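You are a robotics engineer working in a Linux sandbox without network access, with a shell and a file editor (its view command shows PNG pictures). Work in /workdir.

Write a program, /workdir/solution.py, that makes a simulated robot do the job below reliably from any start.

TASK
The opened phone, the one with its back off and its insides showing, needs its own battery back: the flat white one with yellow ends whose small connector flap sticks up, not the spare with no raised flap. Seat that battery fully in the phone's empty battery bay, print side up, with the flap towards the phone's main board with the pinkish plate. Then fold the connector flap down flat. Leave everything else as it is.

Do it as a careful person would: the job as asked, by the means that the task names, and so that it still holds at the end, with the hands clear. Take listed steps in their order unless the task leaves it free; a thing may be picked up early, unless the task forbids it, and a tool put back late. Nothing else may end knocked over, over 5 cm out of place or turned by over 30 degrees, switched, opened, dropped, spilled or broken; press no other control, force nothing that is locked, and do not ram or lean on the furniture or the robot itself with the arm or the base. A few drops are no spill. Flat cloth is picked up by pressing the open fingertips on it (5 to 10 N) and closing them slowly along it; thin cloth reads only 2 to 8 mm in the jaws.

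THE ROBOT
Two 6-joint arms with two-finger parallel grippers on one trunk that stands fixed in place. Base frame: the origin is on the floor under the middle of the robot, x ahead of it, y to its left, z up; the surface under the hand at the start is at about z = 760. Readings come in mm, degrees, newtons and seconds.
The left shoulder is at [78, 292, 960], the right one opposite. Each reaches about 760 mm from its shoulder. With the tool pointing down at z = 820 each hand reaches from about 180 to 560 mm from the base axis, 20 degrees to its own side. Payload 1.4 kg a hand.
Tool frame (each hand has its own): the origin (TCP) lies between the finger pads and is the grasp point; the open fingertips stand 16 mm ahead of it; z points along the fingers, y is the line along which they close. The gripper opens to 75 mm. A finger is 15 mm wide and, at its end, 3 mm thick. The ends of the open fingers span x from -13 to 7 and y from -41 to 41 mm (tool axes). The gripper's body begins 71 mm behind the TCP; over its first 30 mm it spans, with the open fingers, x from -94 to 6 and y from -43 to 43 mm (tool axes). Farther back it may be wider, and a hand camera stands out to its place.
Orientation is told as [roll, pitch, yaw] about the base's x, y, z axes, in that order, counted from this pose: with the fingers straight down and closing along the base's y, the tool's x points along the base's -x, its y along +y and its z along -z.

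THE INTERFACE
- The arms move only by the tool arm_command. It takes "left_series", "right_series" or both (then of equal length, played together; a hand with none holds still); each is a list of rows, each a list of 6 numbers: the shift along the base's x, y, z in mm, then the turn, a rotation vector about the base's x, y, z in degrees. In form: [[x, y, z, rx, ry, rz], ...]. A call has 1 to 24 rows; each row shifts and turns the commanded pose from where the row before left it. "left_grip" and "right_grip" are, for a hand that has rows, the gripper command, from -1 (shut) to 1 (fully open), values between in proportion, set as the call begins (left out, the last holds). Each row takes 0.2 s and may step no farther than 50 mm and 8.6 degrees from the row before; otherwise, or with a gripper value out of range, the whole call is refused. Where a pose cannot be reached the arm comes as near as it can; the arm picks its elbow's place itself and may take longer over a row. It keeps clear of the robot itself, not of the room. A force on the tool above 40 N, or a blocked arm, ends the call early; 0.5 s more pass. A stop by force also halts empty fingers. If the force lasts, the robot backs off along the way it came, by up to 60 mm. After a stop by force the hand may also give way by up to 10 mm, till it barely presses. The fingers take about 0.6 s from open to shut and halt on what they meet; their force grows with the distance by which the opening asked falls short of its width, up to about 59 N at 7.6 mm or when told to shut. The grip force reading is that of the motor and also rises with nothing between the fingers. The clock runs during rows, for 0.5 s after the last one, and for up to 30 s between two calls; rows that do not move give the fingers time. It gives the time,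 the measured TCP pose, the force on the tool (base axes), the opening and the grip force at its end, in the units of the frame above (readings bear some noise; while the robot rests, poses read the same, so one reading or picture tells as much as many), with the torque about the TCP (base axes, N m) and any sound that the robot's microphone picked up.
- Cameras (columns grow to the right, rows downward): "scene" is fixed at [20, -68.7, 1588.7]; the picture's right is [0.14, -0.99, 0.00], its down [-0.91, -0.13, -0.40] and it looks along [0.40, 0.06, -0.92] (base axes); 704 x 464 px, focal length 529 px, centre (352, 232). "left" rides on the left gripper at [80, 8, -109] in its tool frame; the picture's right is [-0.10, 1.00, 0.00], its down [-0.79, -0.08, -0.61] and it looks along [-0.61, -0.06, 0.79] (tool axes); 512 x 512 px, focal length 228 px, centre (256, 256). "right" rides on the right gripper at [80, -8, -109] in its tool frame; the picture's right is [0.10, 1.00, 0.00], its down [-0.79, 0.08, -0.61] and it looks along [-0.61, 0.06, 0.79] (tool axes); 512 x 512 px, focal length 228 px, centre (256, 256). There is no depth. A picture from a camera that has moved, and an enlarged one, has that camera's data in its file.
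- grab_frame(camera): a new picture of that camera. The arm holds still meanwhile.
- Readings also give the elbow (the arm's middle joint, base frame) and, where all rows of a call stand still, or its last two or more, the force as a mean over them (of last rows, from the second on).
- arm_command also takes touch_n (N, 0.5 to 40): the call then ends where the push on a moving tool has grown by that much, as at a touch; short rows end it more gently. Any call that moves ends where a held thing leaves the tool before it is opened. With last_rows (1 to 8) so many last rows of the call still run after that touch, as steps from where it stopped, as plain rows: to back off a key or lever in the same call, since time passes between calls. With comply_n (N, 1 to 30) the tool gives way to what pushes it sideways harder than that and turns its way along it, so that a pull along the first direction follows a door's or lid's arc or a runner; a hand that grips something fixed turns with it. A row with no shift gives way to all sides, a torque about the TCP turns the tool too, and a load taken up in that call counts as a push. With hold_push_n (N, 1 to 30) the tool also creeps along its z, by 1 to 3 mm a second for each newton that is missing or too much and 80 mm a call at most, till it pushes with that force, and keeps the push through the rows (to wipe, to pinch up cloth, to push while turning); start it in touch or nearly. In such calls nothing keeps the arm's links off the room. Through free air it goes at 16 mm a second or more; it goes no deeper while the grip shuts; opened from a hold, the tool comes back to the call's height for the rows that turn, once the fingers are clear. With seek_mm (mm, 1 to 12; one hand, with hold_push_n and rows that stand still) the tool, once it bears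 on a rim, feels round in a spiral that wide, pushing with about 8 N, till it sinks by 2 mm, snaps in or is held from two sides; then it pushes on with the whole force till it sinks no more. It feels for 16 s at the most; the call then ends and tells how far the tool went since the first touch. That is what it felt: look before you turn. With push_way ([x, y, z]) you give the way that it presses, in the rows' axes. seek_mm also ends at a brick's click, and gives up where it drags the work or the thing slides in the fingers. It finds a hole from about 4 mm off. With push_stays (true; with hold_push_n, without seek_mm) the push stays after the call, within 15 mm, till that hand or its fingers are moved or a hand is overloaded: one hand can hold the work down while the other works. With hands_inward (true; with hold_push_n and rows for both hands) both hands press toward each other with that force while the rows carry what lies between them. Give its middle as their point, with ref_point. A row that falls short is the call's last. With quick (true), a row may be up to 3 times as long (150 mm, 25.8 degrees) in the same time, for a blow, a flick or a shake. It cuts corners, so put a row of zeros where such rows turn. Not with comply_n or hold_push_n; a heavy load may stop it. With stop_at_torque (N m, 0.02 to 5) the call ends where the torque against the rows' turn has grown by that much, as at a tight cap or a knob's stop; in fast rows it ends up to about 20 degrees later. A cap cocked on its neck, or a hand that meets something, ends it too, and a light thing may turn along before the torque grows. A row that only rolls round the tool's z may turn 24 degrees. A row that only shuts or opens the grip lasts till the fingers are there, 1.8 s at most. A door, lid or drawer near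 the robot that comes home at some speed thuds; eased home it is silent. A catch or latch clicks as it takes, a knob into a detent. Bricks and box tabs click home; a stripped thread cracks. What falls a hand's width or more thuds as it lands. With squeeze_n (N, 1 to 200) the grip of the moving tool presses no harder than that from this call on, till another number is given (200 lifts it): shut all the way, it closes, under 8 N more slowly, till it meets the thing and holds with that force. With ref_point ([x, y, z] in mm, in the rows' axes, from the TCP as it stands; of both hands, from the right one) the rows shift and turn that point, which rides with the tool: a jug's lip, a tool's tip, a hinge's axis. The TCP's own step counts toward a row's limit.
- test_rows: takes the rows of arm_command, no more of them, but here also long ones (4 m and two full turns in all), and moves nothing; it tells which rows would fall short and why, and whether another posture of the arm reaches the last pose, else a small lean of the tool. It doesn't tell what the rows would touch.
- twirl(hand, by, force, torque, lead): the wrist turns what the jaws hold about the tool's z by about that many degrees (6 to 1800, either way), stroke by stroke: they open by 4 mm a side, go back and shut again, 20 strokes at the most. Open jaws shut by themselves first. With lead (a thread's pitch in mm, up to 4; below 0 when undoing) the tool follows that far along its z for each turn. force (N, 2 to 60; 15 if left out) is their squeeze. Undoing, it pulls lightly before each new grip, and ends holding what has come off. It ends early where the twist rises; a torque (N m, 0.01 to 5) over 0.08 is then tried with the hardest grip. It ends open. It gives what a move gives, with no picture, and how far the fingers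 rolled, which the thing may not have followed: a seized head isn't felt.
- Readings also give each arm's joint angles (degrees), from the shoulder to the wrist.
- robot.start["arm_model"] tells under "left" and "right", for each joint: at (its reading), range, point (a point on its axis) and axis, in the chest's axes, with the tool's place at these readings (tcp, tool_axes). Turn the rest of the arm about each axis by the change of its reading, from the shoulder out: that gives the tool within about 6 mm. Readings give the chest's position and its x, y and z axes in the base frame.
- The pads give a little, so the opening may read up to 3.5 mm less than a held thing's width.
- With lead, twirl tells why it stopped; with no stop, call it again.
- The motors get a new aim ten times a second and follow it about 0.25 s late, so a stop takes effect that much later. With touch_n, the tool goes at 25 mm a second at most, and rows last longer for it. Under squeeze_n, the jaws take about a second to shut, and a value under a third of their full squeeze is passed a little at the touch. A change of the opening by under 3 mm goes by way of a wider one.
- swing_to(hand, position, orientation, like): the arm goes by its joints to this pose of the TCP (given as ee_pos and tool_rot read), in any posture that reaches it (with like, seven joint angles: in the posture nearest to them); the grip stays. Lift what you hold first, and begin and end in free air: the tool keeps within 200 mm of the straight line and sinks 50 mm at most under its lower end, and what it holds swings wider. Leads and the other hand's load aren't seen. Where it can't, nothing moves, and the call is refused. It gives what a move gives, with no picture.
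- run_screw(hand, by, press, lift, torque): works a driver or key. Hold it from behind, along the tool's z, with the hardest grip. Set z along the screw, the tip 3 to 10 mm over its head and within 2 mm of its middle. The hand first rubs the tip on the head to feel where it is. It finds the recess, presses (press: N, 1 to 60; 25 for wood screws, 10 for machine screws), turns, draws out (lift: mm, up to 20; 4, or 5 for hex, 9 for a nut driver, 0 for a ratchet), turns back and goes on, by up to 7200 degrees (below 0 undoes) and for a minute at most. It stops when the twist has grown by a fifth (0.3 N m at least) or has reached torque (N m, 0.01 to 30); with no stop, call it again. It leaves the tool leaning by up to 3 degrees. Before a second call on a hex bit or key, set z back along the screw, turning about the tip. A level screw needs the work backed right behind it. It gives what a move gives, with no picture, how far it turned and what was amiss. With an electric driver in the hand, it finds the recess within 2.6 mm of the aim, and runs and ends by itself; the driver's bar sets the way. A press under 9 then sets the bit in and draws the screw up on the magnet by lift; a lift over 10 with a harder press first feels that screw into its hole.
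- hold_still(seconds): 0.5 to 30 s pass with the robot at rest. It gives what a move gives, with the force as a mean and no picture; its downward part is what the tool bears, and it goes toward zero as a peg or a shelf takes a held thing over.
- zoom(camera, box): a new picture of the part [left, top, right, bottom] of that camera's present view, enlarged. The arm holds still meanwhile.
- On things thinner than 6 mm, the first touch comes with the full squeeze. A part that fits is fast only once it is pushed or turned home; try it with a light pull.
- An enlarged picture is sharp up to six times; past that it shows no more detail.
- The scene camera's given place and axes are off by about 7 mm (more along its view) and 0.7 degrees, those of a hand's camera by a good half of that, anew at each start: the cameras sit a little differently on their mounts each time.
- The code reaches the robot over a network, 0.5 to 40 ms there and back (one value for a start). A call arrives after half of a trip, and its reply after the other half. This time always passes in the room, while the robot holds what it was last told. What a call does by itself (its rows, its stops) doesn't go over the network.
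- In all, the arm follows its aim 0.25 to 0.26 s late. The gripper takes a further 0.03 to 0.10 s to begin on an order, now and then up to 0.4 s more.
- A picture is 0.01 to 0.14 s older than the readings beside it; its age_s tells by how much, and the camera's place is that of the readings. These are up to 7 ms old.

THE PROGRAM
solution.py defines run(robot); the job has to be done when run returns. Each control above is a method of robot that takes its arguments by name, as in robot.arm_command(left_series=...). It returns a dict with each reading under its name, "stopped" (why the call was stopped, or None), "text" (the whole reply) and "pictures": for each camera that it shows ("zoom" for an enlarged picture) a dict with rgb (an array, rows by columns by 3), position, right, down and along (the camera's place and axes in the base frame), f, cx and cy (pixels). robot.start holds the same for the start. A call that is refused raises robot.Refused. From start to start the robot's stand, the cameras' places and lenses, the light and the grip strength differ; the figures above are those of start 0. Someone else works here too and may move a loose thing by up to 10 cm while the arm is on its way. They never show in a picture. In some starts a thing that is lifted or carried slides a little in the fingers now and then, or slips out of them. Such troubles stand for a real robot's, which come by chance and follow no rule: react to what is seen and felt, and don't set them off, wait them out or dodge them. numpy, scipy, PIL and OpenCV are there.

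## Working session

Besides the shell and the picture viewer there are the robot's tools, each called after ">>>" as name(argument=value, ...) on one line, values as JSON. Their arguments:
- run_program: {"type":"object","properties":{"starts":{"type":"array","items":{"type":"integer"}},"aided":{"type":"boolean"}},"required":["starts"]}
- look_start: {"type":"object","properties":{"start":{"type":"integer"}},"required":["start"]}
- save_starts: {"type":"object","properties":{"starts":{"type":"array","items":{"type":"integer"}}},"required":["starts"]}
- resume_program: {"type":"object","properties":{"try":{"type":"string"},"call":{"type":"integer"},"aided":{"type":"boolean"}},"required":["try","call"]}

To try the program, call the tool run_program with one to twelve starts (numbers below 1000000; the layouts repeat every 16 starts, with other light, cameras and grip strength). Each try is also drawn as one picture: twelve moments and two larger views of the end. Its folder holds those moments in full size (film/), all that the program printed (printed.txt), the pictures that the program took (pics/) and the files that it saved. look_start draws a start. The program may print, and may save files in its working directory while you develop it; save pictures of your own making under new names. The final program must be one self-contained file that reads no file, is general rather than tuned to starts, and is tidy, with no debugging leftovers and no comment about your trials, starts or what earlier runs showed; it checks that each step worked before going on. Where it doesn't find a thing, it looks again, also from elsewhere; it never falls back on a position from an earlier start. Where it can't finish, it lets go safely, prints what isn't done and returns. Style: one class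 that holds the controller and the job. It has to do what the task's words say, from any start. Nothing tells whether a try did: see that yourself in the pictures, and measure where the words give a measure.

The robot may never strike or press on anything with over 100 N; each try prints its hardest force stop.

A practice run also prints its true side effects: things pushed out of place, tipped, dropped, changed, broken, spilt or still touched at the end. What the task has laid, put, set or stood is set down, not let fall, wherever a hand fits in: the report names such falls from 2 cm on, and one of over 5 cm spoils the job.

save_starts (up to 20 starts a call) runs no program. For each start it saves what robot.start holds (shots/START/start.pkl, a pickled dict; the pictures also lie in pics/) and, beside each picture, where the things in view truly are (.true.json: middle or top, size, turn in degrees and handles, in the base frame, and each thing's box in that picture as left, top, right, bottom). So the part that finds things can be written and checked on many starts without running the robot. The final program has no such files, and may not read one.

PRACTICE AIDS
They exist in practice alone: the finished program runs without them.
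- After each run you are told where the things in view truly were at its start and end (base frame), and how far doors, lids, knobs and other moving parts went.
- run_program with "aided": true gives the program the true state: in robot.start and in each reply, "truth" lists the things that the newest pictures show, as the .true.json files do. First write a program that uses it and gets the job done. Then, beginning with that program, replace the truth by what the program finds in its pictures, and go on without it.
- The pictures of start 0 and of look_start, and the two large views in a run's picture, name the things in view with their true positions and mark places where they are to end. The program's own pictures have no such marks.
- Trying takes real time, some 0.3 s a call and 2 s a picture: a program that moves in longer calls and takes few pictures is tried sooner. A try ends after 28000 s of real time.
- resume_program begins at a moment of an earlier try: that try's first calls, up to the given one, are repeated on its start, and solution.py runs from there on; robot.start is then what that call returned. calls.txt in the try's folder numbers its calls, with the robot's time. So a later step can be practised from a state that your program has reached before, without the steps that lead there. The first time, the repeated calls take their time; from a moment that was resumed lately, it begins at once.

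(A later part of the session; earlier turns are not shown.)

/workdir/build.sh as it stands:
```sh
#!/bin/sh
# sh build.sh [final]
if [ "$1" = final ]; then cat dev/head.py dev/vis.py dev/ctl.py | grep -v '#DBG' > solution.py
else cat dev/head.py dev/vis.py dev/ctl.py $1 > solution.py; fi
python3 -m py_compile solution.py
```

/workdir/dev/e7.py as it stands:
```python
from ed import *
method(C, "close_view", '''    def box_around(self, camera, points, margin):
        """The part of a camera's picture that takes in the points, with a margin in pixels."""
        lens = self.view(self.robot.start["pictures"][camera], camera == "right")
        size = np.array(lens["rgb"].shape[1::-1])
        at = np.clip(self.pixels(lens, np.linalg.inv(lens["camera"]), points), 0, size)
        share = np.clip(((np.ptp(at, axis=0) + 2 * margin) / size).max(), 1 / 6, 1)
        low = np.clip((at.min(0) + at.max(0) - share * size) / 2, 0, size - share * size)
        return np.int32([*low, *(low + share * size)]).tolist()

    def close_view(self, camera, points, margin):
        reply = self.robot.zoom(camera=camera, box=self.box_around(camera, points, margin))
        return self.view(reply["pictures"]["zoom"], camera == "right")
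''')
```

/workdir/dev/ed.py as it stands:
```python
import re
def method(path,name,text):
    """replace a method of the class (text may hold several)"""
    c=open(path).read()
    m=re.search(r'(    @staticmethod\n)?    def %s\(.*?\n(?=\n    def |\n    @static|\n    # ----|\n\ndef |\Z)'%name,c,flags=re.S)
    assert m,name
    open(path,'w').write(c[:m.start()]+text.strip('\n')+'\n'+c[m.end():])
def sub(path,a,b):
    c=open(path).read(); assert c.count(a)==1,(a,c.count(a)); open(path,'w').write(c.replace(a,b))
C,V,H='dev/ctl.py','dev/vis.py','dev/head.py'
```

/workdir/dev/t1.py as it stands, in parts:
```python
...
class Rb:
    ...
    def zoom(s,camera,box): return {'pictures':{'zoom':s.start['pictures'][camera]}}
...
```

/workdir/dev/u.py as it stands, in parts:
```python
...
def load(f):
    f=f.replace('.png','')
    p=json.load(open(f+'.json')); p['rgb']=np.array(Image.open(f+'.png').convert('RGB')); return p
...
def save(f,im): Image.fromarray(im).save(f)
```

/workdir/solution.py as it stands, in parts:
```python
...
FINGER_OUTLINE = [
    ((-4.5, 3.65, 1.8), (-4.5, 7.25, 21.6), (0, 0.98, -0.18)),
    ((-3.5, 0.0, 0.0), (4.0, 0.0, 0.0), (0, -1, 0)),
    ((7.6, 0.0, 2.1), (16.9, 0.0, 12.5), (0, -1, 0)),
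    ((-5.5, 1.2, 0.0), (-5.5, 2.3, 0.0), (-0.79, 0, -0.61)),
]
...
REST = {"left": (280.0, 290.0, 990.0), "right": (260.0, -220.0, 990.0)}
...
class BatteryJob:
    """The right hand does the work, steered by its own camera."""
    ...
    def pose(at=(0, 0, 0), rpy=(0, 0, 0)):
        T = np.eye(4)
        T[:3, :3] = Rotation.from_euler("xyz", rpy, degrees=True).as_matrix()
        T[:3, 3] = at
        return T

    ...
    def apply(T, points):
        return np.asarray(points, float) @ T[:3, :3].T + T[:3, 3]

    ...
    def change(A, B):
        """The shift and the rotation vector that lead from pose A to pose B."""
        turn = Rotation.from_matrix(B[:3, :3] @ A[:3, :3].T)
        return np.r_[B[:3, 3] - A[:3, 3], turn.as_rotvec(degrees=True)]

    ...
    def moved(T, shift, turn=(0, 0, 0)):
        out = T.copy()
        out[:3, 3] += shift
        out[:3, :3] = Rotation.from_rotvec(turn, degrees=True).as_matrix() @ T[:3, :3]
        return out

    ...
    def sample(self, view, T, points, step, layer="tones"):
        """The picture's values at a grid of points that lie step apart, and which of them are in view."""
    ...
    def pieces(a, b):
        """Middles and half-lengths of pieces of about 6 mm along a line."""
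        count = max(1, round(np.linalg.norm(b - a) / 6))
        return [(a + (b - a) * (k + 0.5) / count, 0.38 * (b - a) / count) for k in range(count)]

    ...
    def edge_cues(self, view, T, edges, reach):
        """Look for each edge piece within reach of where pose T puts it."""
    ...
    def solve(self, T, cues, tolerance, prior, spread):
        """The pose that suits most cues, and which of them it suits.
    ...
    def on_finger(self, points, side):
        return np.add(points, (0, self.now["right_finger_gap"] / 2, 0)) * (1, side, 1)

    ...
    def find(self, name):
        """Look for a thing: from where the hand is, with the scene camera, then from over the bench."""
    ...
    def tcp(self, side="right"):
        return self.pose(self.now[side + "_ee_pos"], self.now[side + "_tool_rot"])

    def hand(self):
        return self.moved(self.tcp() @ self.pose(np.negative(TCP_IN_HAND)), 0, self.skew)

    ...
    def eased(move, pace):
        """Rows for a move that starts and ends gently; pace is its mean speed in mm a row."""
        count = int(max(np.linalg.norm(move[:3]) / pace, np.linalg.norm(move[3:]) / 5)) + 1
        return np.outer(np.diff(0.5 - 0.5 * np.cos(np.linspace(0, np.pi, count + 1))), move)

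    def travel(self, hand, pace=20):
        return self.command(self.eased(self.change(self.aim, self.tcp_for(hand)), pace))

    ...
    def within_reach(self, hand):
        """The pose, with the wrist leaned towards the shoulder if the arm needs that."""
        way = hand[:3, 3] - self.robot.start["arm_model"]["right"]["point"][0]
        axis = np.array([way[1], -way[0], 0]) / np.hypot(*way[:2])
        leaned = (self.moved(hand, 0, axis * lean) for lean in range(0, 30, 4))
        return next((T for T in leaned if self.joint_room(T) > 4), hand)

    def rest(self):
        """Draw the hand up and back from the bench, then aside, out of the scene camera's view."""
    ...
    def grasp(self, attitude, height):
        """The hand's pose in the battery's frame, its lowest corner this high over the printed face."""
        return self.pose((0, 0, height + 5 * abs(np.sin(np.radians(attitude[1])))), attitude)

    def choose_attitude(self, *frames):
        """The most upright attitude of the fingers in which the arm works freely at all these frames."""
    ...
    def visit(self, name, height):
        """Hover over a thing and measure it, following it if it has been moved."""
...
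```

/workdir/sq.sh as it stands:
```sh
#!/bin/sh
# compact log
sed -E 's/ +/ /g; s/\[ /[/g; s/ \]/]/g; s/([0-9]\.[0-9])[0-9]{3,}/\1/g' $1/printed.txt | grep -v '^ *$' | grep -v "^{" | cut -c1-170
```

```bash
cd /workdir; sh sq.sh runs/019_start433 | grep -E "^mount|^skew|^held|before grip|left the|^LIE" | cut -c1-130 | head -50; echo; sh sq.sh runs/019_start17 | grep -E "^mount|^skew|^held|before grip|left the|^LIE" | cut -c1-130 | head -20
PYTHONPATH=dev python3 dev/e7.py && cat > dev/cal.py <<'E'


def run(robot):
    import pickle
    self = BatteryJob(robot)
    self.log = lambda *a: None
    move = self.change(self.tcp("left"), self.pose(REST["left"]))
    self.now = self.robot.arm_command(left_series=self.eased(move, 25).tolist())
    self.rest()
    self.find("phone")
    over = self.places["phone"] @ self.grasp(self.choose_attitude(self.places["phone"]), 170)
    self.travel(self.within_reach(self.moved(over, (REST["right"][0] - over[0, 3], 0, 0))))
    self.visit("phone", 70)
    edges = np.array([(middle, half, np.multiply(out, (1, side, 1)), (1, 0.5, 0.1))
                      for side in (-1, 1) for a, b, out in FINGER_OUTLINE
                      for middle, half in self.pieces(*self.on_finger([a, b], side))])
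    box = self.box_around("right", self.apply(self.hand(), edges[:, 0]), 22)
    start, pics = self.hand(), []
    for shift in ((0, 0, 0), (45, 15, 0), (25, 40, -10), (65, 45, 10), (75, 20, 25), (15, 20, -25)):
        if any(shift):
            self.travel(self.moved(start, shift))
        pics.append((self.now["right_finger_gap"], self.robot.zoom(camera="right", box=box)["pictures"]["zoom"]))
    pickle.dump(pics, open("cal.pkl", "wb"))
E
sh build.sh dev/cal.py; grep -n "def box_around" -A14 solution.py; tail -5 solution.py
```

```text
mount [1 1 1 1 1 1 1 0 0 0 1 1 1 0] [-0.8 2.85 7.07] [-0.47 -0.3 -0.09 -0.01 0.01 0.04]
skew [1.09 0.38 0.] [298.32 22.23 778.89 -0. 0. 76.74]
LIE elsewhere
before grip [0.65 -0.34 0.27] [0.63 -0.34 -3.74 0.09 -4.98 0.08]
LIE elsewhere
before grip [-0.63 -0.41 -0.62] [-0.57 -0.41 -4.74 0.05 -4.9 -0.13]
LIE elsewhere
before grip [-0.56 1.07 -0.55] [-18.51 1.07 -4.66 0.12 -4.81 0.04]
 . 78.4 [420.54 3.09 796.99 1.27 -2.58 14.43] lag [4.5 2.9 12.9] [2.0, 0.7, 0.3] 55.1 0.1 stopped in row 6 (right hand): the held 
LIE elsewhere
before grip [-1.26 0.9 0.76] [16.74 0.9 -2.34 -0.26 0.16 0.38]
LIE elsewhere
before grip [-0.88 1.14 0.12] [-0.88 1.14 -2.98 -0.26 0.15 0.22]
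LIE elsewhere
before grip [-0.22 2.31 0.35] [-0.22 2.31 -2.75 0.06 -0.02 0.07]
LIE elsewhere
before grip [1.01 1.97 0.59] [-16.99 1.97 -2.51 0.14 -0.14 0.36]
LIE elsewhere
before grip [-0.8 1.35 0.43] [17.2 1.35 -2.67 -0.01 0.19 0.37]
LIE elsewhere
before grip [-1.47 2.03 -0.42] [-1.47 2.03 -3.52 -0.01 0.11 0.18]
LIE elsewhere
before grip [-2.25 0.85 -1.38] [-2.25 0.85 -4.48 0.06 0.24 0.35]
before grip [-0.21 -0.67 -0.] [-0.21 -0.67 -3.1 0.14 0.21 -0.02]
LIE elsewhere
before grip [-0.32 0.99 0.55] [-18.32 0.99 -2.55 -0.07 0.17 0.38]
LIE elsewhere
before grip [0.33 2.38 -0.8] [18.33 2.38 -3.9 0.22 -0.08 0.09]
before grip [-1.07 -0.12 -1.31] [16.93 -0.12 -4.41 -0.25 0.1 -0.01]
LIE elsewhere
before grip [-2.23 1.4 -0.19] [-2.23 1.4 -3.29 0.12 0.37 0.05]
LIE elsewhere
before grip [-0.81 1.64 0.35] [-0.81 1.64 -2.75 -0.06 0.2 0.19]
LIE elsewhere
before grip [0.62 2.68 -0.] [-17.38 2.68 -3.1 0.07 -0.1 0.21]
LIE elsewhere
before grip [-1.38 1.69 0.43] [16.62 1.69 -2.67 0.23 0.22 0.06]
LIE elsewhere
before grip [-1.22 1.69 -0.86] [-1.22 1.69 -3.96 -0.03 0.08 0.13]
before grip [0.23 2.04 -0.55] [0.23 2.04 -3.65 0.05 -0.08 0.11]
LIE elsewhere
before grip [0.65 2.09 0.07] [0.65 2.09 -3.03 -0.1 0.06 0.12]
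LIE elsewhere
before grip [0.19 1.25 0.11] [-17.81 1.25 -2.99 -0.01 -0.14 0.22]
LIE elsewhere
before grip [-2.34 0.17 -1.9] [15.66 0.17 -5. -0.06 0.45 0.15]
before grip [-1.4 -0.51 1.04] [16.6 -0.51 -2.06 -0.07 0.41 -0.07]
LIE elsewhere
before grip [1.06 1.77 -0.05] [1.06 1.77 -3.15 0.05 -0.19 0.18]
LIE elsewhere

mount [1 1 1 1 1 1 1 1 1 1 1 0 1 1] [-6.65 1.9 1.14] [0.46 -0.44 0.34 0.01 -0. 0.05]
skew [0.48 0.95 0.] [300.64 27.2 773.36 -0. 0. 76.67]
LIE elsewhere
before grip [1.36 -0.51 0.97] [1.17 -0.51 -2.44 0.09 -10.23 -0.13]
before grip [1.38 -0.51 0.9] [1.21 -0.51 -2.51 0.25 -10.06 -0.1]
held [0.59 0.06 -2.55 0.25 -9.59 -0.18]
 . 45.9 [302.22 25.42 798.7 0.05 -8.63 75.85] lag [-1.5 2.1 5.4] [0.4, -0.1, 0.4] 55.4 0.1 stopped in row 13 (right hand): the hel
LIE elsewhere
before grip [-2.41 -0.75 -2.33] [-2.41 -0.75 -5.43 0.12 0.51 -0.06]
before grip [0.44 -0.73 0.07] [0.44 -0.73 -3.03 -0.1 -0.15 0.01]
held [0.25 0.04 -2.36 -0.09 0.03 0.1]
held [0.24 0.04 -2.33 -0.11 0.03 0.1]
held [0.25 0.04 -2.38 -0.12 0.02 0.1]
held [0.27 0.04 -2.37 -0.12 0.02 0.1]
LIE in
396:    def box_around(self, camera, points, margin):
397-        """The part of a camera's picture that takes in the points, with a margin in pixels."""
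398-        lens = self.view(self.robot.start["pictures"][camera], camera == "right")
399-        size = np.array(lens["rgb"].shape[1::-1])
400-        at = np.clip(self.pixels(lens, np.linalg.inv(lens["camera"]), points), 0, size)
401-        share = np.clip(((np.ptp(at, axis=0) + 2 * margin) / size).max(), 1 / 6, 1)
402-        low = np.clip((at.min(0) + at.max(0) - share * size) / 2, 0, size - share * size)
403-        return np.int32([*low, *(low + share * size)]).tolist()
404-
405-    def close_view(self, camera, points, margin):
406-        reply = self.robot.zoom(camera=camera, box=self.box_around(camera, points, margin))
407-        return self.view(reply["pictures"]["zoom"], camera == "right")
408-
409-    def outline(self, name, T=None):
410-        return self.apply(self.places[name] if T is None else T, self.models[name]["outline"])
    for shift in ((0, 0, 0), (45, 15, 0), (25, 40, -10), (65, 45, 10), (75, 20, 25), (15, 20, -25)):
        if any(shift):
            self.travel(self.moved(start, shift))
        pics.append((self.now["right_finger_gap"], self.robot.zoom(camera="right", box=box)["pictures"]["zoom"]))
    pickle.dump(pics, open("cal.pkl", "wb"))
```

View /workdir/runs/019_start433/film.png

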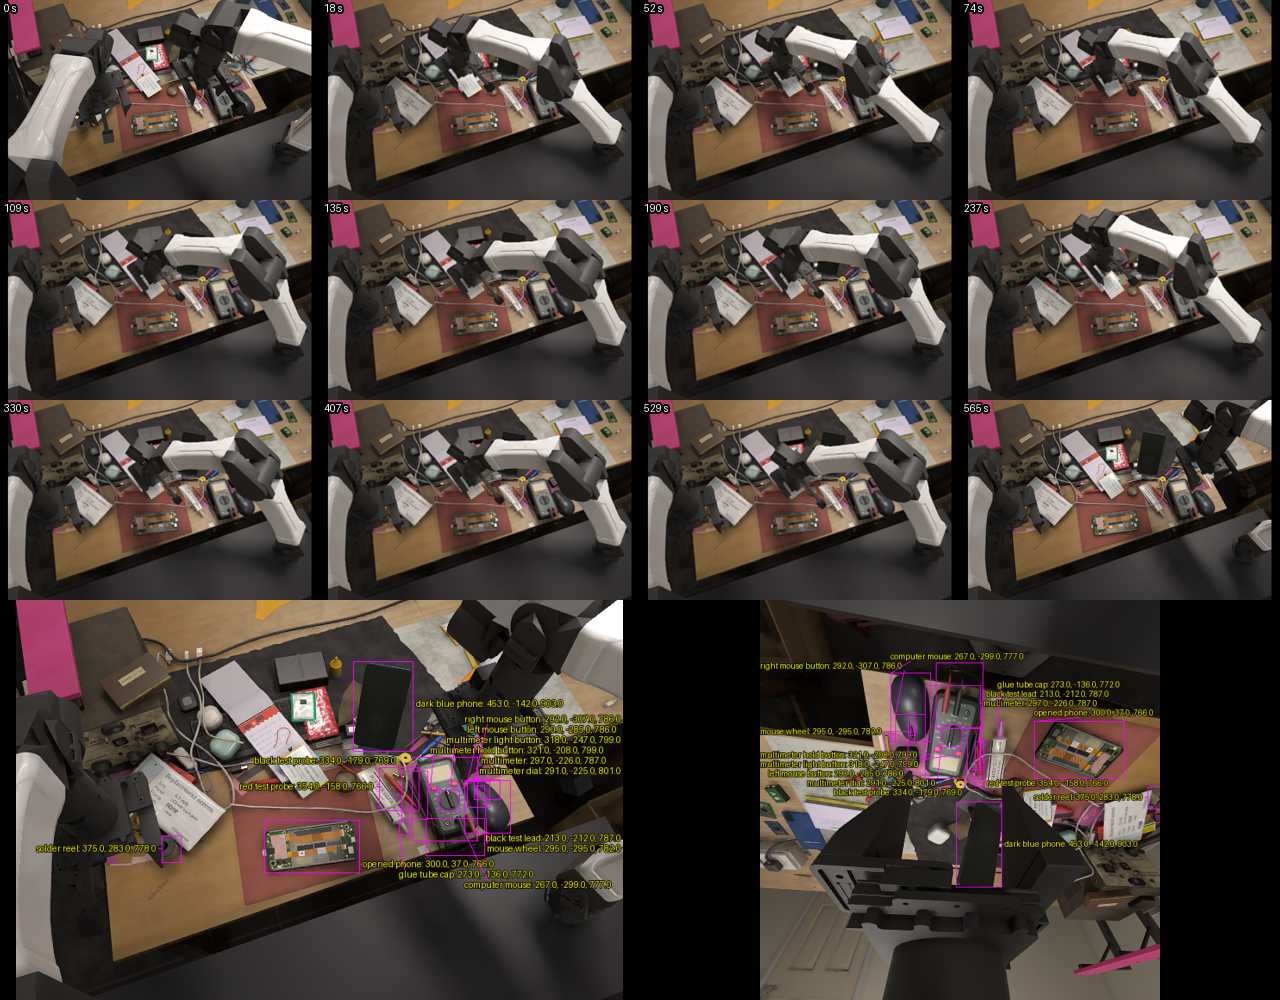

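>>> run_program(starts=[433,35,25,28,27,17])

```text
start 433: the program ran to its end; ended at 17 s after 18 calls; force stops 0; side effects: none; picture: runs/020_start433/film.png
truly, at the start (base frame, mm): opened phone middle [300.0, 37.0, 766.0], turned -101.0 degrees; dark blue phone middle [453.0, -142.0, 903.0], turned -120.0 degrees; glue tube cap middle [273.0, -136.0, 772.0], turned -171.0 degrees; solder reel middle [375.0, 283.0, 778.0], turned -90.0 degrees; multimeter hold button middle [321.0, -208.0, 799.0], slid to -0.0 (shut 0.0, open 2.0); multimeter dial middle [291.0, -225.0, 801.0], turned to 0.0 degrees (shut 0.0, open 225.0); screen film middle [301.0, 42.0, 762.0], turned -101.0 degrees; black test lead middle [213.0, -212.0, 787.0]; screen glue tube middle [338.0, -125.0, 771.0], turned -171.0 degrees; red rubber work mat middle [339.0, 35.0, 761.0], turned -90.0 degrees; black test probe middle [334.0, -179.0, 769.0], turned 179.0 degrees; red test probe middle [354.0, -158.0, 766.0], turned -160.0 degrees; multimeter light button middle [318.0, -247.0, 799.0], slid to -0.0 (shut 0.0, open 2.0); multimeter middle [297.0, -226.0, 787.0], turned -95.0 degrees; looped white cable middle [383.0, -56.0, 770.0]; red hook probe middle [447.0, 81.0, 768.0], turned -100.0 degrees
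truly, at the end (base frame, mm): opened phone middle [300.0, 37.0, 766.0], turned -101.0 degrees; opened phone power button middle [265.0, 56.0, 766.0], slid to -0.0 (shut 0.0, open 1.0); opened phone volume button middle [270.0, 81.0, 766.0], slid to -0.0 (shut 0.0, open 1.0); screen film middle [301.0, 42.0, 762.0], turned -101.0 degrees; red rubber work mat middle [339.0, 35.0, 761.0], turned -90.0 degrees; looped white cable middle [383.0, -56.0, 770.0]; red hook probe middle [447.0, 81.0, 768.0], turned -100.0 degrees; white phone battery middle [447.0, 15.0, 781.0], turned -164.0 degrees; flux tin middle [399.0, -66.0, 768.0], turned -90.0 degrees; red tape liner middle [465.0, 134.0, 762.0], turned -160.0 degrees; graphite strip middle [478.0, 100.0, 761.0], turned -71.0 degrees; screen glue tube middle [338.0, -125.0, 771.0], turned -171.0 degrees; red needle pick middle [435.0, -73.0, 765.0], turned -147.0 degrees; glue tube cap middle [273.0, -136.0, 772.0], turned -171.0 degrees; cut-off black USB plug middle [489.0, 123.0, 768.0], turned 89.0 degrees; green opening pick middle [470.0, -38.0, 761.0], turned -55.0 degrees
truly, parts that move: multimeter hold button slides from 0 (shut) to 2 (open) mm: -0 at the start, -0 to -0 on the way, -0 at the end; multimeter dial turns from 0 (shut) to 225 (open) degrees: 0 at the start, 0 to 0 on the way, 0 at the end; multimeter light button slides from 0 (shut) to 2 (open) mm: -0 at the start, -0 to -0 on the way, -0 at the end; left mouse button turns from 0 (shut) to 1 (open) degrees: -0 at the start, -0 to -0 on the way, -0 at the end; mouse wheel turns from 0 (shut) to 360 (open) degrees: 0 at the start, 0 to 0 on the way, 0 at the end; right mouse button turns from 0 (shut) to 1 (open) degrees: -0 at the start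, -0 to -0 on the way, -0 at the end; opened phone power button slides from 0 (shut) to 1 (open) mm: -0 at the start, -0 to -0 on the way, -0 at the end; opened phone volume button slides from 0 (shut) to 1 (open) mm: -0 at the start, -0 to -0 on the way, -0 at the end

start 35: the program ran to its end; ended at 18 s after 19 calls; force stops 0; side effects: none; picture: runs/020_start35/film.png
truly, at the start (base frame, mm): opened phone middle [300.0, -13.0, 766.0], turned -101.0 degrees; battery connector middle [493.0, -25.0, 788.0], turned to 40.0 degrees (shut 0.0, open 70.0); solder reel middle [375.0, 233.0, 778.0], turned -90.0 degrees; dark blue phone middle [453.0, -192.0, 903.0], turned -120.0 degrees; sleeved phone display middle [464.0, 207.0, 782.0], turned -147.0 degrees; black USB plug middle [421.0, 263.0, 765.0], turned 55.0 degrees; steel shim middle [407.0, 267.0, 761.0], turned -89.0 degrees; thin blue wire middle [492.0, 147.0, 773.0]; heat tape roll middle [447.0, 261.0, 766.0], turned -90.0 degrees; glue tube cap middle [273.0, -186.0, 772.0], turned -171.0 degrees; screen glue tube middle [338.0, -175.0, 771.0], turned -171.0 degrees; multimeter hold button middle [321.0, -258.0, 799.0], slid to -0.0 (shut 0.0, open 2.0); red tape liner middle [465.0, 84.0, 762.0], turned -160.0 degrees; looped white cable middle [383.0, -106.0, 770.0]; red spares box middle [506.0, 186.0, 769.0], turned -142.0 degrees; multimeter dial middle [291.0, -275.0, 801.0], turned to 0.0 degrees (shut 0.0, open 225.0)
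truly, at the end (base frame, mm): opened phone middle [300.0, -13.0, 766.0], turned -101.0 degrees; battery connector middle [493.0, -25.0, 788.0], turned to 40.0 degrees (shut 0.0, open 70.0); opened phone power button middle [265.0, 6.0, 766.0], slid to -0.0 (shut 0.0, open 1.0); screen film middle [301.0, -8.0, 762.0], turned -101.0 degrees; opened phone volume button middle [270.0, 31.0, 766.0], slid to -0.0 (shut 0.0, open 1.0); red rubber work mat middle [339.0, -15.0, 761.0], turned -90.0 degrees; looped white cable middle [383.0, -106.0, 770.0]; red hook probe middle [447.0, 31.0, 768.0], turned -100.0 degrees; white phone battery middle [447.0, -35.0, 781.0], turned -164.0 degrees; flux tin middle [399.0, -116.0, 768.0], turned -90.0 degrees; screen glue tube middle [338.0, -175.0, 771.0], turned -171.0 degrees; red tape liner middle [465.0, 84.0, 762.0], turned -160.0 degrees; red needle pick middle [435.0, -123.0, 765.0], turned -147.0 degrees; graphite strip middle [478.0, 50.0, 761.0], turned -71.0 degrees; green opening pick middle [470.0, -88.0, 761.0], turned -55.0 degrees; cut-off black USB plug middle [489.0, 73.0, 768.0], turned 89.0 degrees
truly, parts that move: battery connector turns from 0 (shut) to 70 (open) degrees: 40 at the start, 40 to 40 on the way, 40 at the end; multimeter hold button slides from 0 (shut) to 2 (open) mm: -0 at the start, -0 to -0 on the way, -0 at the end; multimeter dial turns from 0 (shut) to 225 (open) degrees: 0 at the start, 0 to 0 on the way, 0 at the end; multimeter light button slides from 0 (shut) to 2 (open) mm: -0 at the start, -0 to -0 on the way, -0 at the end; left mouse button turns from 0 (shut) to 1 (open) degrees: -0 at the start, -0 to -0 on the way, -0 at the end; mouse wheel turns from 0 (shut) to 360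 (open) degrees: 0 at the start, 0 to 0 on the way, 0 at the end; opened phone power button slides from 0 (shut) to 1 (open) mm: -0 at the start, -0 to -0 on the way, -0 at the end; opened phone volume button slides from 0 (shut) to 1 (open) mm: -0 at the start, -0 to -0 on the way, -0 at the end

start 25: the program ran to its end; ended at 18 s after 19 calls; force stops 0; side effects: none; picture: runs/020_start25/film.png
truly, at the start (base frame, mm): opened phone middle [300.0, -13.0, 766.0], turned -101.0 degrees; battery connector middle [493.0, -25.0, 788.0], turned to 40.0 degrees (shut 0.0, open 70.0); dark blue phone middle [453.0, -192.0, 903.0], turned -120.0 degrees; phone stand middle [456.0, -194.0, 835.0], turned -120.0 degrees; looped white cable middle [383.0, -106.0, 770.0]; screen glue tube middle [338.0, -175.0, 771.0], turned -171.0 degrees; flux tin middle [399.0, -116.0, 768.0], turned -90.0 degrees; multimeter hold button middle [321.0, -258.0, 799.0], slid to -0.0 (shut 0.0, open 2.0); red test probe middle [354.0, -208.0, 766.0], turned -160.0 degrees; red needle pick middle [435.0, -123.0, 765.0], turned -147.0 degrees; brass nozzle middle [378.0, -218.0, 766.0], turned -134.0 degrees; black test probe middle [334.0, -229.0, 769.0], turned 179.0 degrees; glue tube cap middle [273.0, -186.0, 772.0], turned -171.0 degrees; small black battery middle [459.0, -153.0, 768.0], turned -106.0 degrees; SIM tray middle [466.0, -154.0, 771.0], turned -111.0 degrees; yellow jumper wire spool middle [405.0, -242.0, 769.0], turned -90.0 degrees
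truly, at the end (base frame, mm): opened phone middle [300.0, -13.0, 766.0], turned -101.0 degrees; battery connector middle [493.0, -25.0, 788.0], turned to 40.0 degrees (shut 0.0, open 70.0); screen film middle [301.0, -8.0, 762.0], turned -101.0 degrees; opened phone power button middle [265.0, 6.0, 766.0], slid to -0.0 (shut 0.0, open 1.0); red rubber work mat middle [339.0, -15.0, 761.0], turned -90.0 degrees; opened phone volume button middle [270.0, 31.0, 766.0], slid to -0.0 (shut 0.0, open 1.0); looped white cable middle [383.0, -106.0, 770.0]; white phone battery middle [447.0, -35.0, 781.0], turned -164.0 degrees; red hook probe middle [447.0, 31.0, 768.0], turned -100.0 degrees; flux tin middle [399.0, -116.0, 768.0], turned -90.0 degrees; red tape liner middle [465.0, 84.0, 762.0], turned -160.0 degrees; red needle pick middle [435.0, -123.0, 765.0], turned -147.0 degrees; graphite strip middle [478.0, 50.0, 761.0], turned -71.0 degrees; screen glue tube middle [338.0, -175.0, 771.0], turned -171.0 degrees; green opening pick middle [470.0, -88.0, 761.0], turned -55.0 degrees; cut-off black USB plug middle [489.0, 73.0, 768.0], turned 89.0 degrees
truly, parts that move: battery connector turns from 0 (shut) to 70 (open) degrees: 40 at the start, 40 to 40 on the way, 40 at the end; multimeter hold button slides from 0 (shut) to 2 (open) mm: -0 at the start, -0 to -0 on the way, -0 at the end; multimeter dial turns from 0 (shut) to 225 (open) degrees: 0 at the start, 0 to 0 on the way, 0 at the end; multimeter light button slides from 0 (shut) to 2 (open) mm: -0 at the start, -0 to -0 on the way, -0 at the end; left mouse button turns from 0 (shut) to 1 (open) degrees: -0 at the start, -0 to -0 on the way, -0 at the end; mouse wheel turns from 0 (shut) to 360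 (open) degrees: 0 at the start, 0 to 0 on the way, 0 at the end; right mouse button turns from 0 (shut) to 1 (open) degrees: -0 at the start, -0 to -0 on the way, -0 at the end; opened phone power button slides from 0 (shut) to 1 (open) mm: -0 at the start, -0 to -0 on the way, -0 at the end

start 28: the program ran to its end; ended at 18 s after 19 calls; force stops 0; side effects: none; picture: runs/020_start28/film.png
truly, at the start (base frame, mm): opened phone middle [300.0, 37.0, 766.0], turned -101.0 degrees; battery connector middle [493.0, 25.0, 788.0], turned to 40.0 degrees (shut 0.0, open 70.0); dark blue phone power button middle [440.0, -179.0, 921.0], slid to -0.0 (shut 0.0, open 1.0); dark blue phone middle [453.0, -142.0, 903.0], turned -120.0 degrees; phone stand middle [456.0, -144.0, 835.0], turned -120.0 degrees; multimeter hold button middle [321.0, -208.0, 799.0], slid to -0.0 (shut 0.0, open 2.0); screen glue tube middle [338.0, -125.0, 771.0], turned -171.0 degrees; brass nozzle middle [378.0, -168.0, 766.0], turned -134.0 degrees; red test probe middle [354.0, -158.0, 766.0], turned -160.0 degrees; black test probe middle [334.0, -179.0, 769.0], turned 179.0 degrees; multimeter dial middle [291.0, -225.0, 801.0], turned to 0.0 degrees (shut 0.0, open 225.0); yellow jumper wire spool middle [405.0, -192.0, 769.0], turned -90.0 degrees; multimeter light button middle [318.0, -247.0, 799.0], slid to -0.0 (shut 0.0, open 2.0); flux tin middle [399.0, -66.0, 768.0], turned -90.0 degrees; looped white cable middle [383.0, -56.0, 770.0]; glue tube cap middle [273.0, -136.0, 772.0], turned -171.0 degrees
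truly, at the end (base frame, mm): opened phone middle [300.0, 37.0, 766.0], turned -101.0 degrees; battery connector middle [493.0, 25.0, 788.0], turned to 40.0 degrees (shut 0.0, open 70.0); screen film middle [301.0, 42.0, 762.0], turned -101.0 degrees; red rubber work mat middle [339.0, 35.0, 761.0], turned -90.0 degrees; looped white cable middle [383.0, -56.0, 770.0]; white phone battery middle [447.0, 15.0, 781.0], turned -164.0 degrees; red hook probe middle [447.0, 81.0, 768.0], turned -100.0 degrees; flux tin middle [399.0, -66.0, 768.0], turned -90.0 degrees; red needle pick middle [435.0, -73.0, 765.0], turned -147.0 degrees; graphite strip middle [478.0, 100.0, 761.0], turned -71.0 degrees; screen glue tube middle [338.0, -125.0, 771.0], turned -171.0 degrees; red tape liner middle [465.0, 134.0, 762.0], turned -160.0 degrees; green opening pick middle [470.0, -38.0, 761.0], turned -55.0 degrees; cut-off black USB plug middle [489.0, 123.0, 768.0], turned 89.0 degrees; note pad middle [515.0, 32.0, 776.0], turned -72.0 degrees; antenna cover middle [491.0, -61.0, 765.0], turned -96.0 degrees
truly, parts that move: battery connector turns from 0 (shut) to 70 (open) degrees: 40 at the start, 40 to 40 on the way, 40 at the end; dark blue phone power button slides from 0 (shut) to 1 (open) mm: -0 at the start, -0 to -0 on the way, -0 at the end; multimeter hold button slides from 0 (shut) to 2 (open) mm: -0 at the start, -0 to -0 on the way, -0 at the end; multimeter dial turns from 0 (shut) to 225 (open) degrees: 0 at the start, 0 to 0 on the way, 0 at the end; multimeter light button slides from 0 (shut) to 2 (open) mm: -0 at the start, -0 to -0 on the way, -0 at the end; left mouse button turns from 0 (shut) to 1 (open) degrees: -0 at the start, -0 to -0 on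 the way, -0 at the end; mouse wheel turns from 0 (shut) to 360 (open) degrees: 0 at the start, 0 to 0 on the way, 0 at the end; right mouse button turns from 0 (shut) to 1 (open) degrees: -0 at the start, -0 to -0 on the way, -0 at the end

start 27: the program ran to its end; ended at 18 s after 19 calls; force stops 0; side effects: none; picture: runs/020_start27/film.png
truly, at the start (base frame, mm): opened phone middle [350.0, 37.0, 766.0], turned -101.0 degrees; battery connector middle [543.0, 25.0, 788.0], turned to 40.0 degrees (shut 0.0, open 70.0); multimeter hold button middle [371.0, -208.0, 799.0], slid to -0.0 (shut 0.0, open 2.0); dark blue phone middle [503.0, -142.0, 903.0], turned -120.0 degrees; multimeter dial middle [341.0, -225.0, 801.0], turned to 0.0 degrees (shut 0.0, open 225.0); multimeter light button middle [368.0, -247.0, 799.0], slid to -0.0 (shut 0.0, open 2.0); black test probe middle [384.0, -179.0, 769.0], turned 179.0 degrees; multimeter middle [347.0, -226.0, 787.0], turned -95.0 degrees; glue tube cap middle [323.0, -136.0, 772.0], turned -171.0 degrees; screen glue tube middle [388.0, -125.0, 771.0], turned -171.0 degrees; red test probe middle [404.0, -158.0, 766.0], turned -160.0 degrees; black test lead middle [263.0, -212.0, 787.0]; brass nozzle middle [428.0, -168.0, 766.0], turned -134.0 degrees; phone stand middle [506.0, -144.0, 835.0], turned -120.0 degrees; left mouse button middle [340.0, -285.0, 786.0], turned to -0.0 degrees (shut 0.0, open 1.0); yellow jumper wire spool middle [455.0, -192.0, 769.0], turned -90.0 degrees
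truly, at the end (base frame, mm): opened phone middle [350.0, 37.0, 766.0], turned -101.0 degrees; battery connector middle [543.0, 25.0, 788.0], turned to 40.0 degrees (shut 0.0, open 70.0); screen film middle [351.0, 42.0, 762.0], turned -101.0 degrees; opened phone power button middle [315.0, 56.0, 766.0], slid to -0.0 (shut 0.0, open 1.0); red rubber work mat middle [389.0, 35.0, 761.0], turned -90.0 degrees; opened phone volume button middle [320.0, 81.0, 766.0], slid to -0.0 (shut 0.0, open 1.0); looped white cable middle [433.0, -56.0, 770.0]; flux tin middle [449.0, -66.0, 768.0], turned -90.0 degrees; white phone battery middle [497.0, 15.0, 781.0], turned -164.0 degrees; red hook probe middle [497.0, 81.0, 768.0], turned -100.0 degrees; screen glue tube middle [388.0, -125.0, 771.0], turned -171.0 degrees; glue tube cap middle [323.0, -136.0, 772.0], turned -171.0 degrees; red needle pick middle [485.0, -73.0, 765.0], turned -147.0 degrees; green opening pick middle [520.0, -38.0, 761.0], turned -55.0 degrees; graphite strip middle [528.0, 100.0, 761.0], turned -71.0 degrees; red tape liner middle [515.0, 134.0, 762.0], turned -160.0 degrees
truly, parts that move: battery connector turns from 0 (shut) to 70 (open) degrees: 40 at the start, 40 to 40 on the way, 40 at the end; multimeter hold button slides from 0 (shut) to 2 (open) mm: -0 at the start, -0 to -0 on the way, -0 at the end; multimeter dial turns from 0 (shut) to 225 (open) degrees: 0 at the start, 0 to 0 on the way, 0 at the end; multimeter light button slides from 0 (shut) to 2 (open) mm: -0 at the start, -0 to -0 on the way, -0 at the end; left mouse button turns from 0 (shut) to 1 (open) degrees: -0 at the start, -0 to -0 on the way, -0 at the end; mouse wheel turns from 0 (shut) to 360 (open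) degrees: 0 at the start, 0 to 0 on the way, 0 at the end; right mouse button turns from 0 (shut) to 1 (open) degrees: -0 at the start, -0 to -0 on the way, -0 at the end; opened phone power button slides from 0 (shut) to 1 (open) mm: -0 at the start, -0 to -0 on the way, -0 at the end

start 17: the program ran to its end; ended at 18 s after 19 calls; force stops 0; side effects: none; picture: runs/020_start17/film.png
truly, at the start (base frame, mm): opened phone middle [300.0, 37.0, 766.0], turned -101.0 degrees; dark blue phone middle [453.0, -142.0, 903.0], turned -120.0 degrees; solder reel middle [374.0, 283.0, 778.0], turned -90.0 degrees; multimeter hold button middle [321.0, -208.0, 799.0], slid to -0.0 (shut 0.0, open 2.0); sleeved phone display middle [464.0, 257.0, 782.0], turned -147.0 degrees; screen glue tube middle [338.0, -125.0, 771.0], turned -171.0 degrees; glue tube cap middle [273.0, -136.0, 772.0], turned -171.0 degrees; multimeter dial middle [291.0, -225.0, 801.0], turned to 0.0 degrees (shut 0.0, open 225.0); black test probe middle [334.0, -179.0, 769.0], turned 179.0 degrees; black USB plug middle [421.0, 313.0, 765.0], turned 55.0 degrees; steel shim middle [407.0, 317.0, 761.0], turned -89.0 degrees; opened phone volume button middle [270.0, 81.0, 766.0], slid to -0.0 (shut 0.0, open 1.0); phone stand middle [456.0, -144.0, 835.0], turned -120.0 degrees; red test probe middle [354.0, -158.0, 766.0], turned -160.0 degrees; looped white cable middle [383.0, -56.0, 770.0]; thin blue wire middle [492.0, 197.0, 773.0]
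truly, at the end (base frame, mm): opened phone middle [300.0, 37.0, 766.0], turned -101.0 degrees; screen film middle [301.0, 42.0, 762.0], turned -101.0 degrees; red rubber work mat middle [339.0, 35.0, 761.0], turned -90.0 degrees; opened phone volume button middle [270.0, 81.0, 766.0], slid to -0.0 (shut 0.0, open 1.0); looped white cable middle [383.0, -56.0, 770.0]; white phone battery middle [447.0, 15.0, 781.0], turned -164.0 degrees; red hook probe middle [447.0, 81.0, 768.0], turned -100.0 degrees; flux tin middle [399.0, -66.0, 768.0], turned -90.0 degrees; red needle pick middle [435.0, -73.0, 765.0], turned -147.0 degrees; red tape liner middle [465.0, 134.0, 762.0], turned -160.0 degrees; screen glue tube middle [338.0, -125.0, 771.0], turned -171.0 degrees; graphite strip middle [478.0, 100.0, 761.0], turned -71.0 degrees; green opening pick middle [470.0, -38.0, 761.0], turned -55.0 degrees; cut-off black USB plug middle [489.0, 123.0, 768.0], turned 89.0 degrees; note pad middle [515.0, 32.0, 776.0], turned -72.0 degrees; antenna cover middle [491.0, -61.0, 765.0], turned -96.0 degrees
truly, parts that move: multimeter hold button slides from 0 (shut) to 2 (open) mm: -0 at the start, -0 to -0 on the way, -0 at the end; multimeter dial turns from 0 (shut) to 225 (open) degrees: 0 at the start, 0 to 0 on the way, 0 at the end; opened phone volume button slides from 0 (shut) to 1 (open) mm: -0 at the start, -0 to -0 on the way, -0 at the end; multimeter light button slides from 0 (shut) to 2 (open) mm: -0 at the start, -0 to -0 on the way, -0 at the end; left mouse button turns from 0 (shut) to 1 (open) degrees: -0 at the start, -0 to -0 on the way, -0 at the end; mouse wheel turns from 0 (shut) to 360 (open) degrees: 0 at the start, 0 to 0 on the way, 0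 at the end; right mouse button turns from 0 (shut) to 1 (open) degrees: -0 at the start, -0 to -0 on the way, -0 at the end; opened phone power button slides from 0 (shut) to 1 (open) mm: -0 at the start, -0 to -0 on the way, -0 at the end
```

```bash
cd /workdir; cat > dev/t7.py <<'E'
import sys,pickle,glob,numpy as np
sys.path.insert(0,'.')
import solution as S
from PIL import Image
np.set_printoptions(precision=2,suppress=True,linewidth=200)
class R: start={"right_ee_pos":[0,0,0],"right_tool_rot":[0,0,0],"right_finger_gap":75.1}
self=S.BatteryJob(R)
edges = np.array([(middle, half, np.multiply(out, (1, side, 1)), (1, 0.5, 0.1))
                  for side in (-1, 1) for a, b, out in S.FINGER_OUTLINE
                  for middle, half in self.pieces(*self.on_finger([a, b], side))])
def cal(pic,rgb):
    view=self.view(dict(pic,rgb=rgb),True); view["free"][:]=1
    T = np.linalg.inv(self.mount)
    shifts = np.mgrid[-12:12.1:0.6, -12:12.1:0.6, -12:12.1:1.5].reshape(3, -1).T
    points = edges[:, 0] + (shifts @ T[:3, :3])[:, None]
    outer, inner = (self.sample(view, T, points + d * edges[:, 2], 0.6)[0] for d in (0.7, -0.7))
    score = np.clip((outer - inner) @ edges[0, 3], -0.1, 0.15).sum(1)
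    T = guess = self.moved(T, shifts[score.argmax()])
    for reach in (1.2, 0.7):
        cues=self.edge_cues(view, T, edges, reach)
        T, suited = self.solve(T, cues, 0.2, guess, (5, 0.25))
    return "".join(map(str,suited*1)), np.linalg.inv(T)[:3,3]-S.CAMERA_AT, shifts[score.argmax()], round(float(score.max()),2), round(cues[:,6].mean(),2)
rows=[]
for d in sorted(glob.glob('runs/020_start*')):
    pics=pickle.load(open(d+'/cal.pkl','rb'))
    print(d,[g for g,_ in pics])
    rg=[p['rgb'] for _,p in pics]
    for i,(g,p) in enumerate(pics):
        print('  ',i,*cal(p,p['rgb']),' | mean',*cal(p,np.mean(rg[:i+1],0)))
    rows.append(np.hstack([rg[0],rg[1],np.uint8(np.mean(rg[:3],0)),np.uint8(np.mean(rg,0))]))
Image.fromarray(np.vstack(rows[-2:])).resize((1536,768)).save('/tmp/cal.png')
E
python3 dev/t7.py
```

```text
runs/020_start17 [75.0, 75.0, 75.0, 75.0, 75.0, 75.0]
   0 11111111101001 [-6.76  1.87  1.32] [-3.   4.8  4.5] 1.4 0.78  | mean 11111111101001 [-6.76  1.87  1.32] [-3.   4.8  4.5] 1.4 0.78
   1 11111111111111 [-6.87  1.84  1.75] [-3.   4.2  4.5] 2.05 1.0  | mean 11111111111111 [-6.84  1.84  1.67] [-3.   4.2  4.5] 2.0 0.97
   2 11111111111111 [-6.87  1.85  1.78] [-3.   4.2  4.5] 2.1 1.0  | mean 11111111111111 [-6.86  1.85  1.75] [-3.   4.2  4.5] 2.1 1.0
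   3 11111111111111 [-6.88  1.84  1.79] [-3.   4.2  6. ] 2.1 1.0  | mean 11111111111111 [-6.87  1.85  1.76] [-3.   4.2  4.5] 2.1 1.0
   4 11111111110110 [-6.93  1.84  1.88] [-2.4  3.6  7.5] 1.83 0.93  | mean 11111111111111 [-6.88  1.83  1.75] [-3.   4.2  4.5] 2.05 1.0
   5 11111111111111 [-6.87  1.87  1.78] [-3.   4.2  4.5] 2.1 1.0  | mean 11111111111111 [-6.87  1.84  1.76] [-2.4  4.2  6. ] 2.09 1.0
runs/020_start25 [75.0, 75.0, 75.0, 75.0, 75.0, 75.0]
   0 11111111001011 [ 1.69 -0.49 -9.71] [ 0.6  4.8 -9. ] 1.49 0.72  | mean 11111111001011 [ 1.69 -0.49 -9.71] [ 0.6  4.8 -9. ] 1.49 0.72
   1 11111111111110 [ 1.66 -0.51 -9.52] [  0.6   4.8 -10.5] 2.1 1.0  | mean 11111111111110 [ 1.67 -0.51 -9.52] [ 0.6  4.8 -9. ] 2.1 1.0
   2 11111111111110 [ 1.67 -0.52 -9.53] [ 0.6  4.8 -9. ] 2.1 1.0  | mean 11111111111110 [ 1.67 -0.51 -9.54] [  0.6   4.8 -10.5] 2.1 1.0
   3 11111111111110 [ 1.67 -0.52 -9.54] [  0.6   4.8 -10.5] 2.1 1.0  | mean 11111111111110 [ 1.67 -0.52 -9.55] [  0.6   4.8 -10.5] 2.1 1.0
   4 11111111111110 [ 1.67 -0.51 -9.52] [ 0.6  4.8 -9. ] 2.1 1.0  | mean 11111111111110 [ 1.67 -0.52 -9.54] [  0.6   4.8 -10.5] 2.1 1.0
   5 11111111111110 [ 1.67 -0.51 -9.47] [ 0.   4.8 -9. ] 2.1 1.0  | mean 11111111111110 [ 1.67 -0.51 -9.52] [ 0.   4.8 -9. ] 2.1 1.0
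runs/020_start27 [75.0, 75.0, 75.0, 75.0, 75.0, 75.0]
   0 11111111001111 [ 1.35 -0.76 -0.75] [ 1.2 -1.2  0. ] 1.74 0.86  | mean 11111111001111 [ 1.35 -0.76 -0.75] [ 1.2 -1.2  0. ] 1.74 0.86
   1 11111111111111 [ 1.47 -0.87 -0.77] [ 0.6 -0.6 -1.5] 2.1 1.0  | mean 11111111111111 [ 1.47 -0.85 -0.76] [ 0.6 -1.2 -1.5] 2.1 1.0
   2 11111111111111 [ 1.47 -0.87 -0.76] [ 0.6 -1.2 -1.5] 2.1 1.0  | mean 11111111111111 [ 1.47 -0.86 -0.76] [ 0.6 -1.2 -1.5] 2.1 1.0
   3 11111111111111 [ 1.46 -0.86 -0.74] [ 0.6 -1.2 -1.5] 2.1 1.0  | mean 11111111111111 [ 1.47 -0.86 -0.76] [ 0.6 -1.2 -1.5] 2.1 1.0
   4 11111111111111 [ 1.46 -0.86 -0.71] [ 0.6 -0.6 -1.5] 2.1 1.0  | mean 11111111111111 [ 1.47 -0.86 -0.75] [ 0.6 -1.2 -1.5] 2.1 1.0
   5 11111111111111 [ 1.48 -0.85 -0.76] [ 0.6 -1.2 -1.5] 2.1 1.0  | mean 11111111111111 [ 1.47 -0.86 -0.75] [ 0.6 -1.2 -1.5] 2.1 1.0
runs/020_start28 [74.9, 74.9, 74.9, 74.9, 74.9, 74.9]
   0 11111111101011 [-1.41  0.14  2.08] [-0.6 -1.2  4.5] 1.54 0.83  | mean 11111111101011 [-1.41  0.14  2.08] [-0.6 -1.2  4.5] 1.54 0.83
   1 11111111111111 [-1.35  0.07  2.02] [-0.6  0.6  1.5] 2.1 1.0  | mean 11111111111111 [-1.37  0.1   2.03] [-0.6  0.6  1.5] 2.06 1.0
   2 11111111111111 [-1.38  0.12  2.17] [-0.6 -0.6  3. ] 2.1 1.0  | mean 11111111111111 [-1.37  0.09  2.07] [-0.6  0.6  1.5] 2.1 1.0
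   3 11111111111111 [-1.41  0.11  2.16] [-0.6 -0.6  3. ] 2.1 1.0  | mean 11111111111111 [-1.38  0.1   2.08] [-0.6  0.   1.5] 2.1 1.0
   4 11111110110111 [-1.46  0.06  2.12] [-0.6  0.6  1.5] 1.77 0.86  | mean 11111111111111 [-1.38  0.08  2.07] [-0.6  0.6  1.5] 2.1 1.0
   5 11111111111111 [-1.39  0.12  2.16] [ 0.  -0.6  3. ] 2.05 1.0  | mean 11111111111111 [-1.38  0.09  2.08] [-0.6  0.6  1.5] 2.1 1.0
runs/020_start35 [75.0, 75.0, 75.0, 75.0, 75.0, 75.0]
   0 11111110001011 [-6.8  -1.4   3.76] [0.6 3.  6. ] 1.49 0.71  | mean 11111110001011 [-6.8  -1.4   3.76] [0.6 3.  6. ] 1.49 0.71
   1 11111111111111 [-6.68 -1.49  3.68] [0.6 2.4 7.5] 2.1 1.0  | mean 11111111111111 [-6.69 -1.49  3.69] [0.6 2.4 7.5] 2.1 1.0
   2 11111111111111 [-6.68 -1.48  3.67] [0.6 3.6 4.5] 2.1 1.0  | mean 11111111111111 [-6.69 -1.49  3.69] [0.6 2.4 7.5] 2.1 1.0
   3 11111111111111 [-6.68 -1.49  3.62] [0.6 2.4 7.5] 2.1 1.0  | mean 11111111111111 [-6.68 -1.49  3.66] [0.6 2.4 7.5] 2.1 1.0
   4 11111111111111 [-6.68 -1.49  3.64] [0.6 2.4 7.5] 2.1 1.0  | mean 11111111111111 [-6.68 -1.49  3.66] [0.6 2.4 7.5] 2.1 1.0
   5 11111111111111 [-6.67 -1.49  3.71] [0.6 2.4 7.5] 2.1 1.0  | mean 11111111111111 [-6.68 -1.49  3.66] [0.6 2.4 7.5] 2.1 1.0
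runs/020_start433 [75.1, 75.1, 75.1, 75.1, 75.1, 75.1]
   0 11111111001110 [-0.59  2.74  6.78] [-2.4 -4.2  7.5] 1.35 0.74  | mean 11111111001110 [-0.59  2.74  6.78] [-2.4 -4.2  7.5] 1.35 0.74
   1 11111111111111 [2.35 1.38 0.86] [-1.2 -2.4 -1.5] 2.1 1.0  | mean 11111111111111 [2.38 1.39 0.75] [-1.2 -2.4 -1.5] 1.8 0.95
   2 11111111101111 [2.41 1.39 0.86] [-1.2 -2.4 -1.5] 1.88 0.93  | mean 11111111111111 [2.37 1.4  0.81] [-1.2 -2.4 -1.5] 1.97 0.99
   3 11111111111111 [2.38 1.4  0.83] [-1.2 -2.4 -1.5] 2.1 1.0  | mean 11111111111111 [2.38 1.4  0.83] [-1.2 -2.4 -1.5] 2.06 1.0
   4 11111111111111 [2.36 1.41 0.86] [-1.2 -2.4 -1.5] 2.1 1.0  | mean 11111111111111 [2.37 1.4  0.84] [-1.2 -2.4 -1.5] 2.1 1.0
   5 11111111111111 [2.37 1.41 0.85] [-1.2 -1.8 -3. ] 1.89 1.0  | mean 11111111111111 [2.37 1.41 0.84] [-1.2 -2.4 -1.5] 2.08 1.0
```

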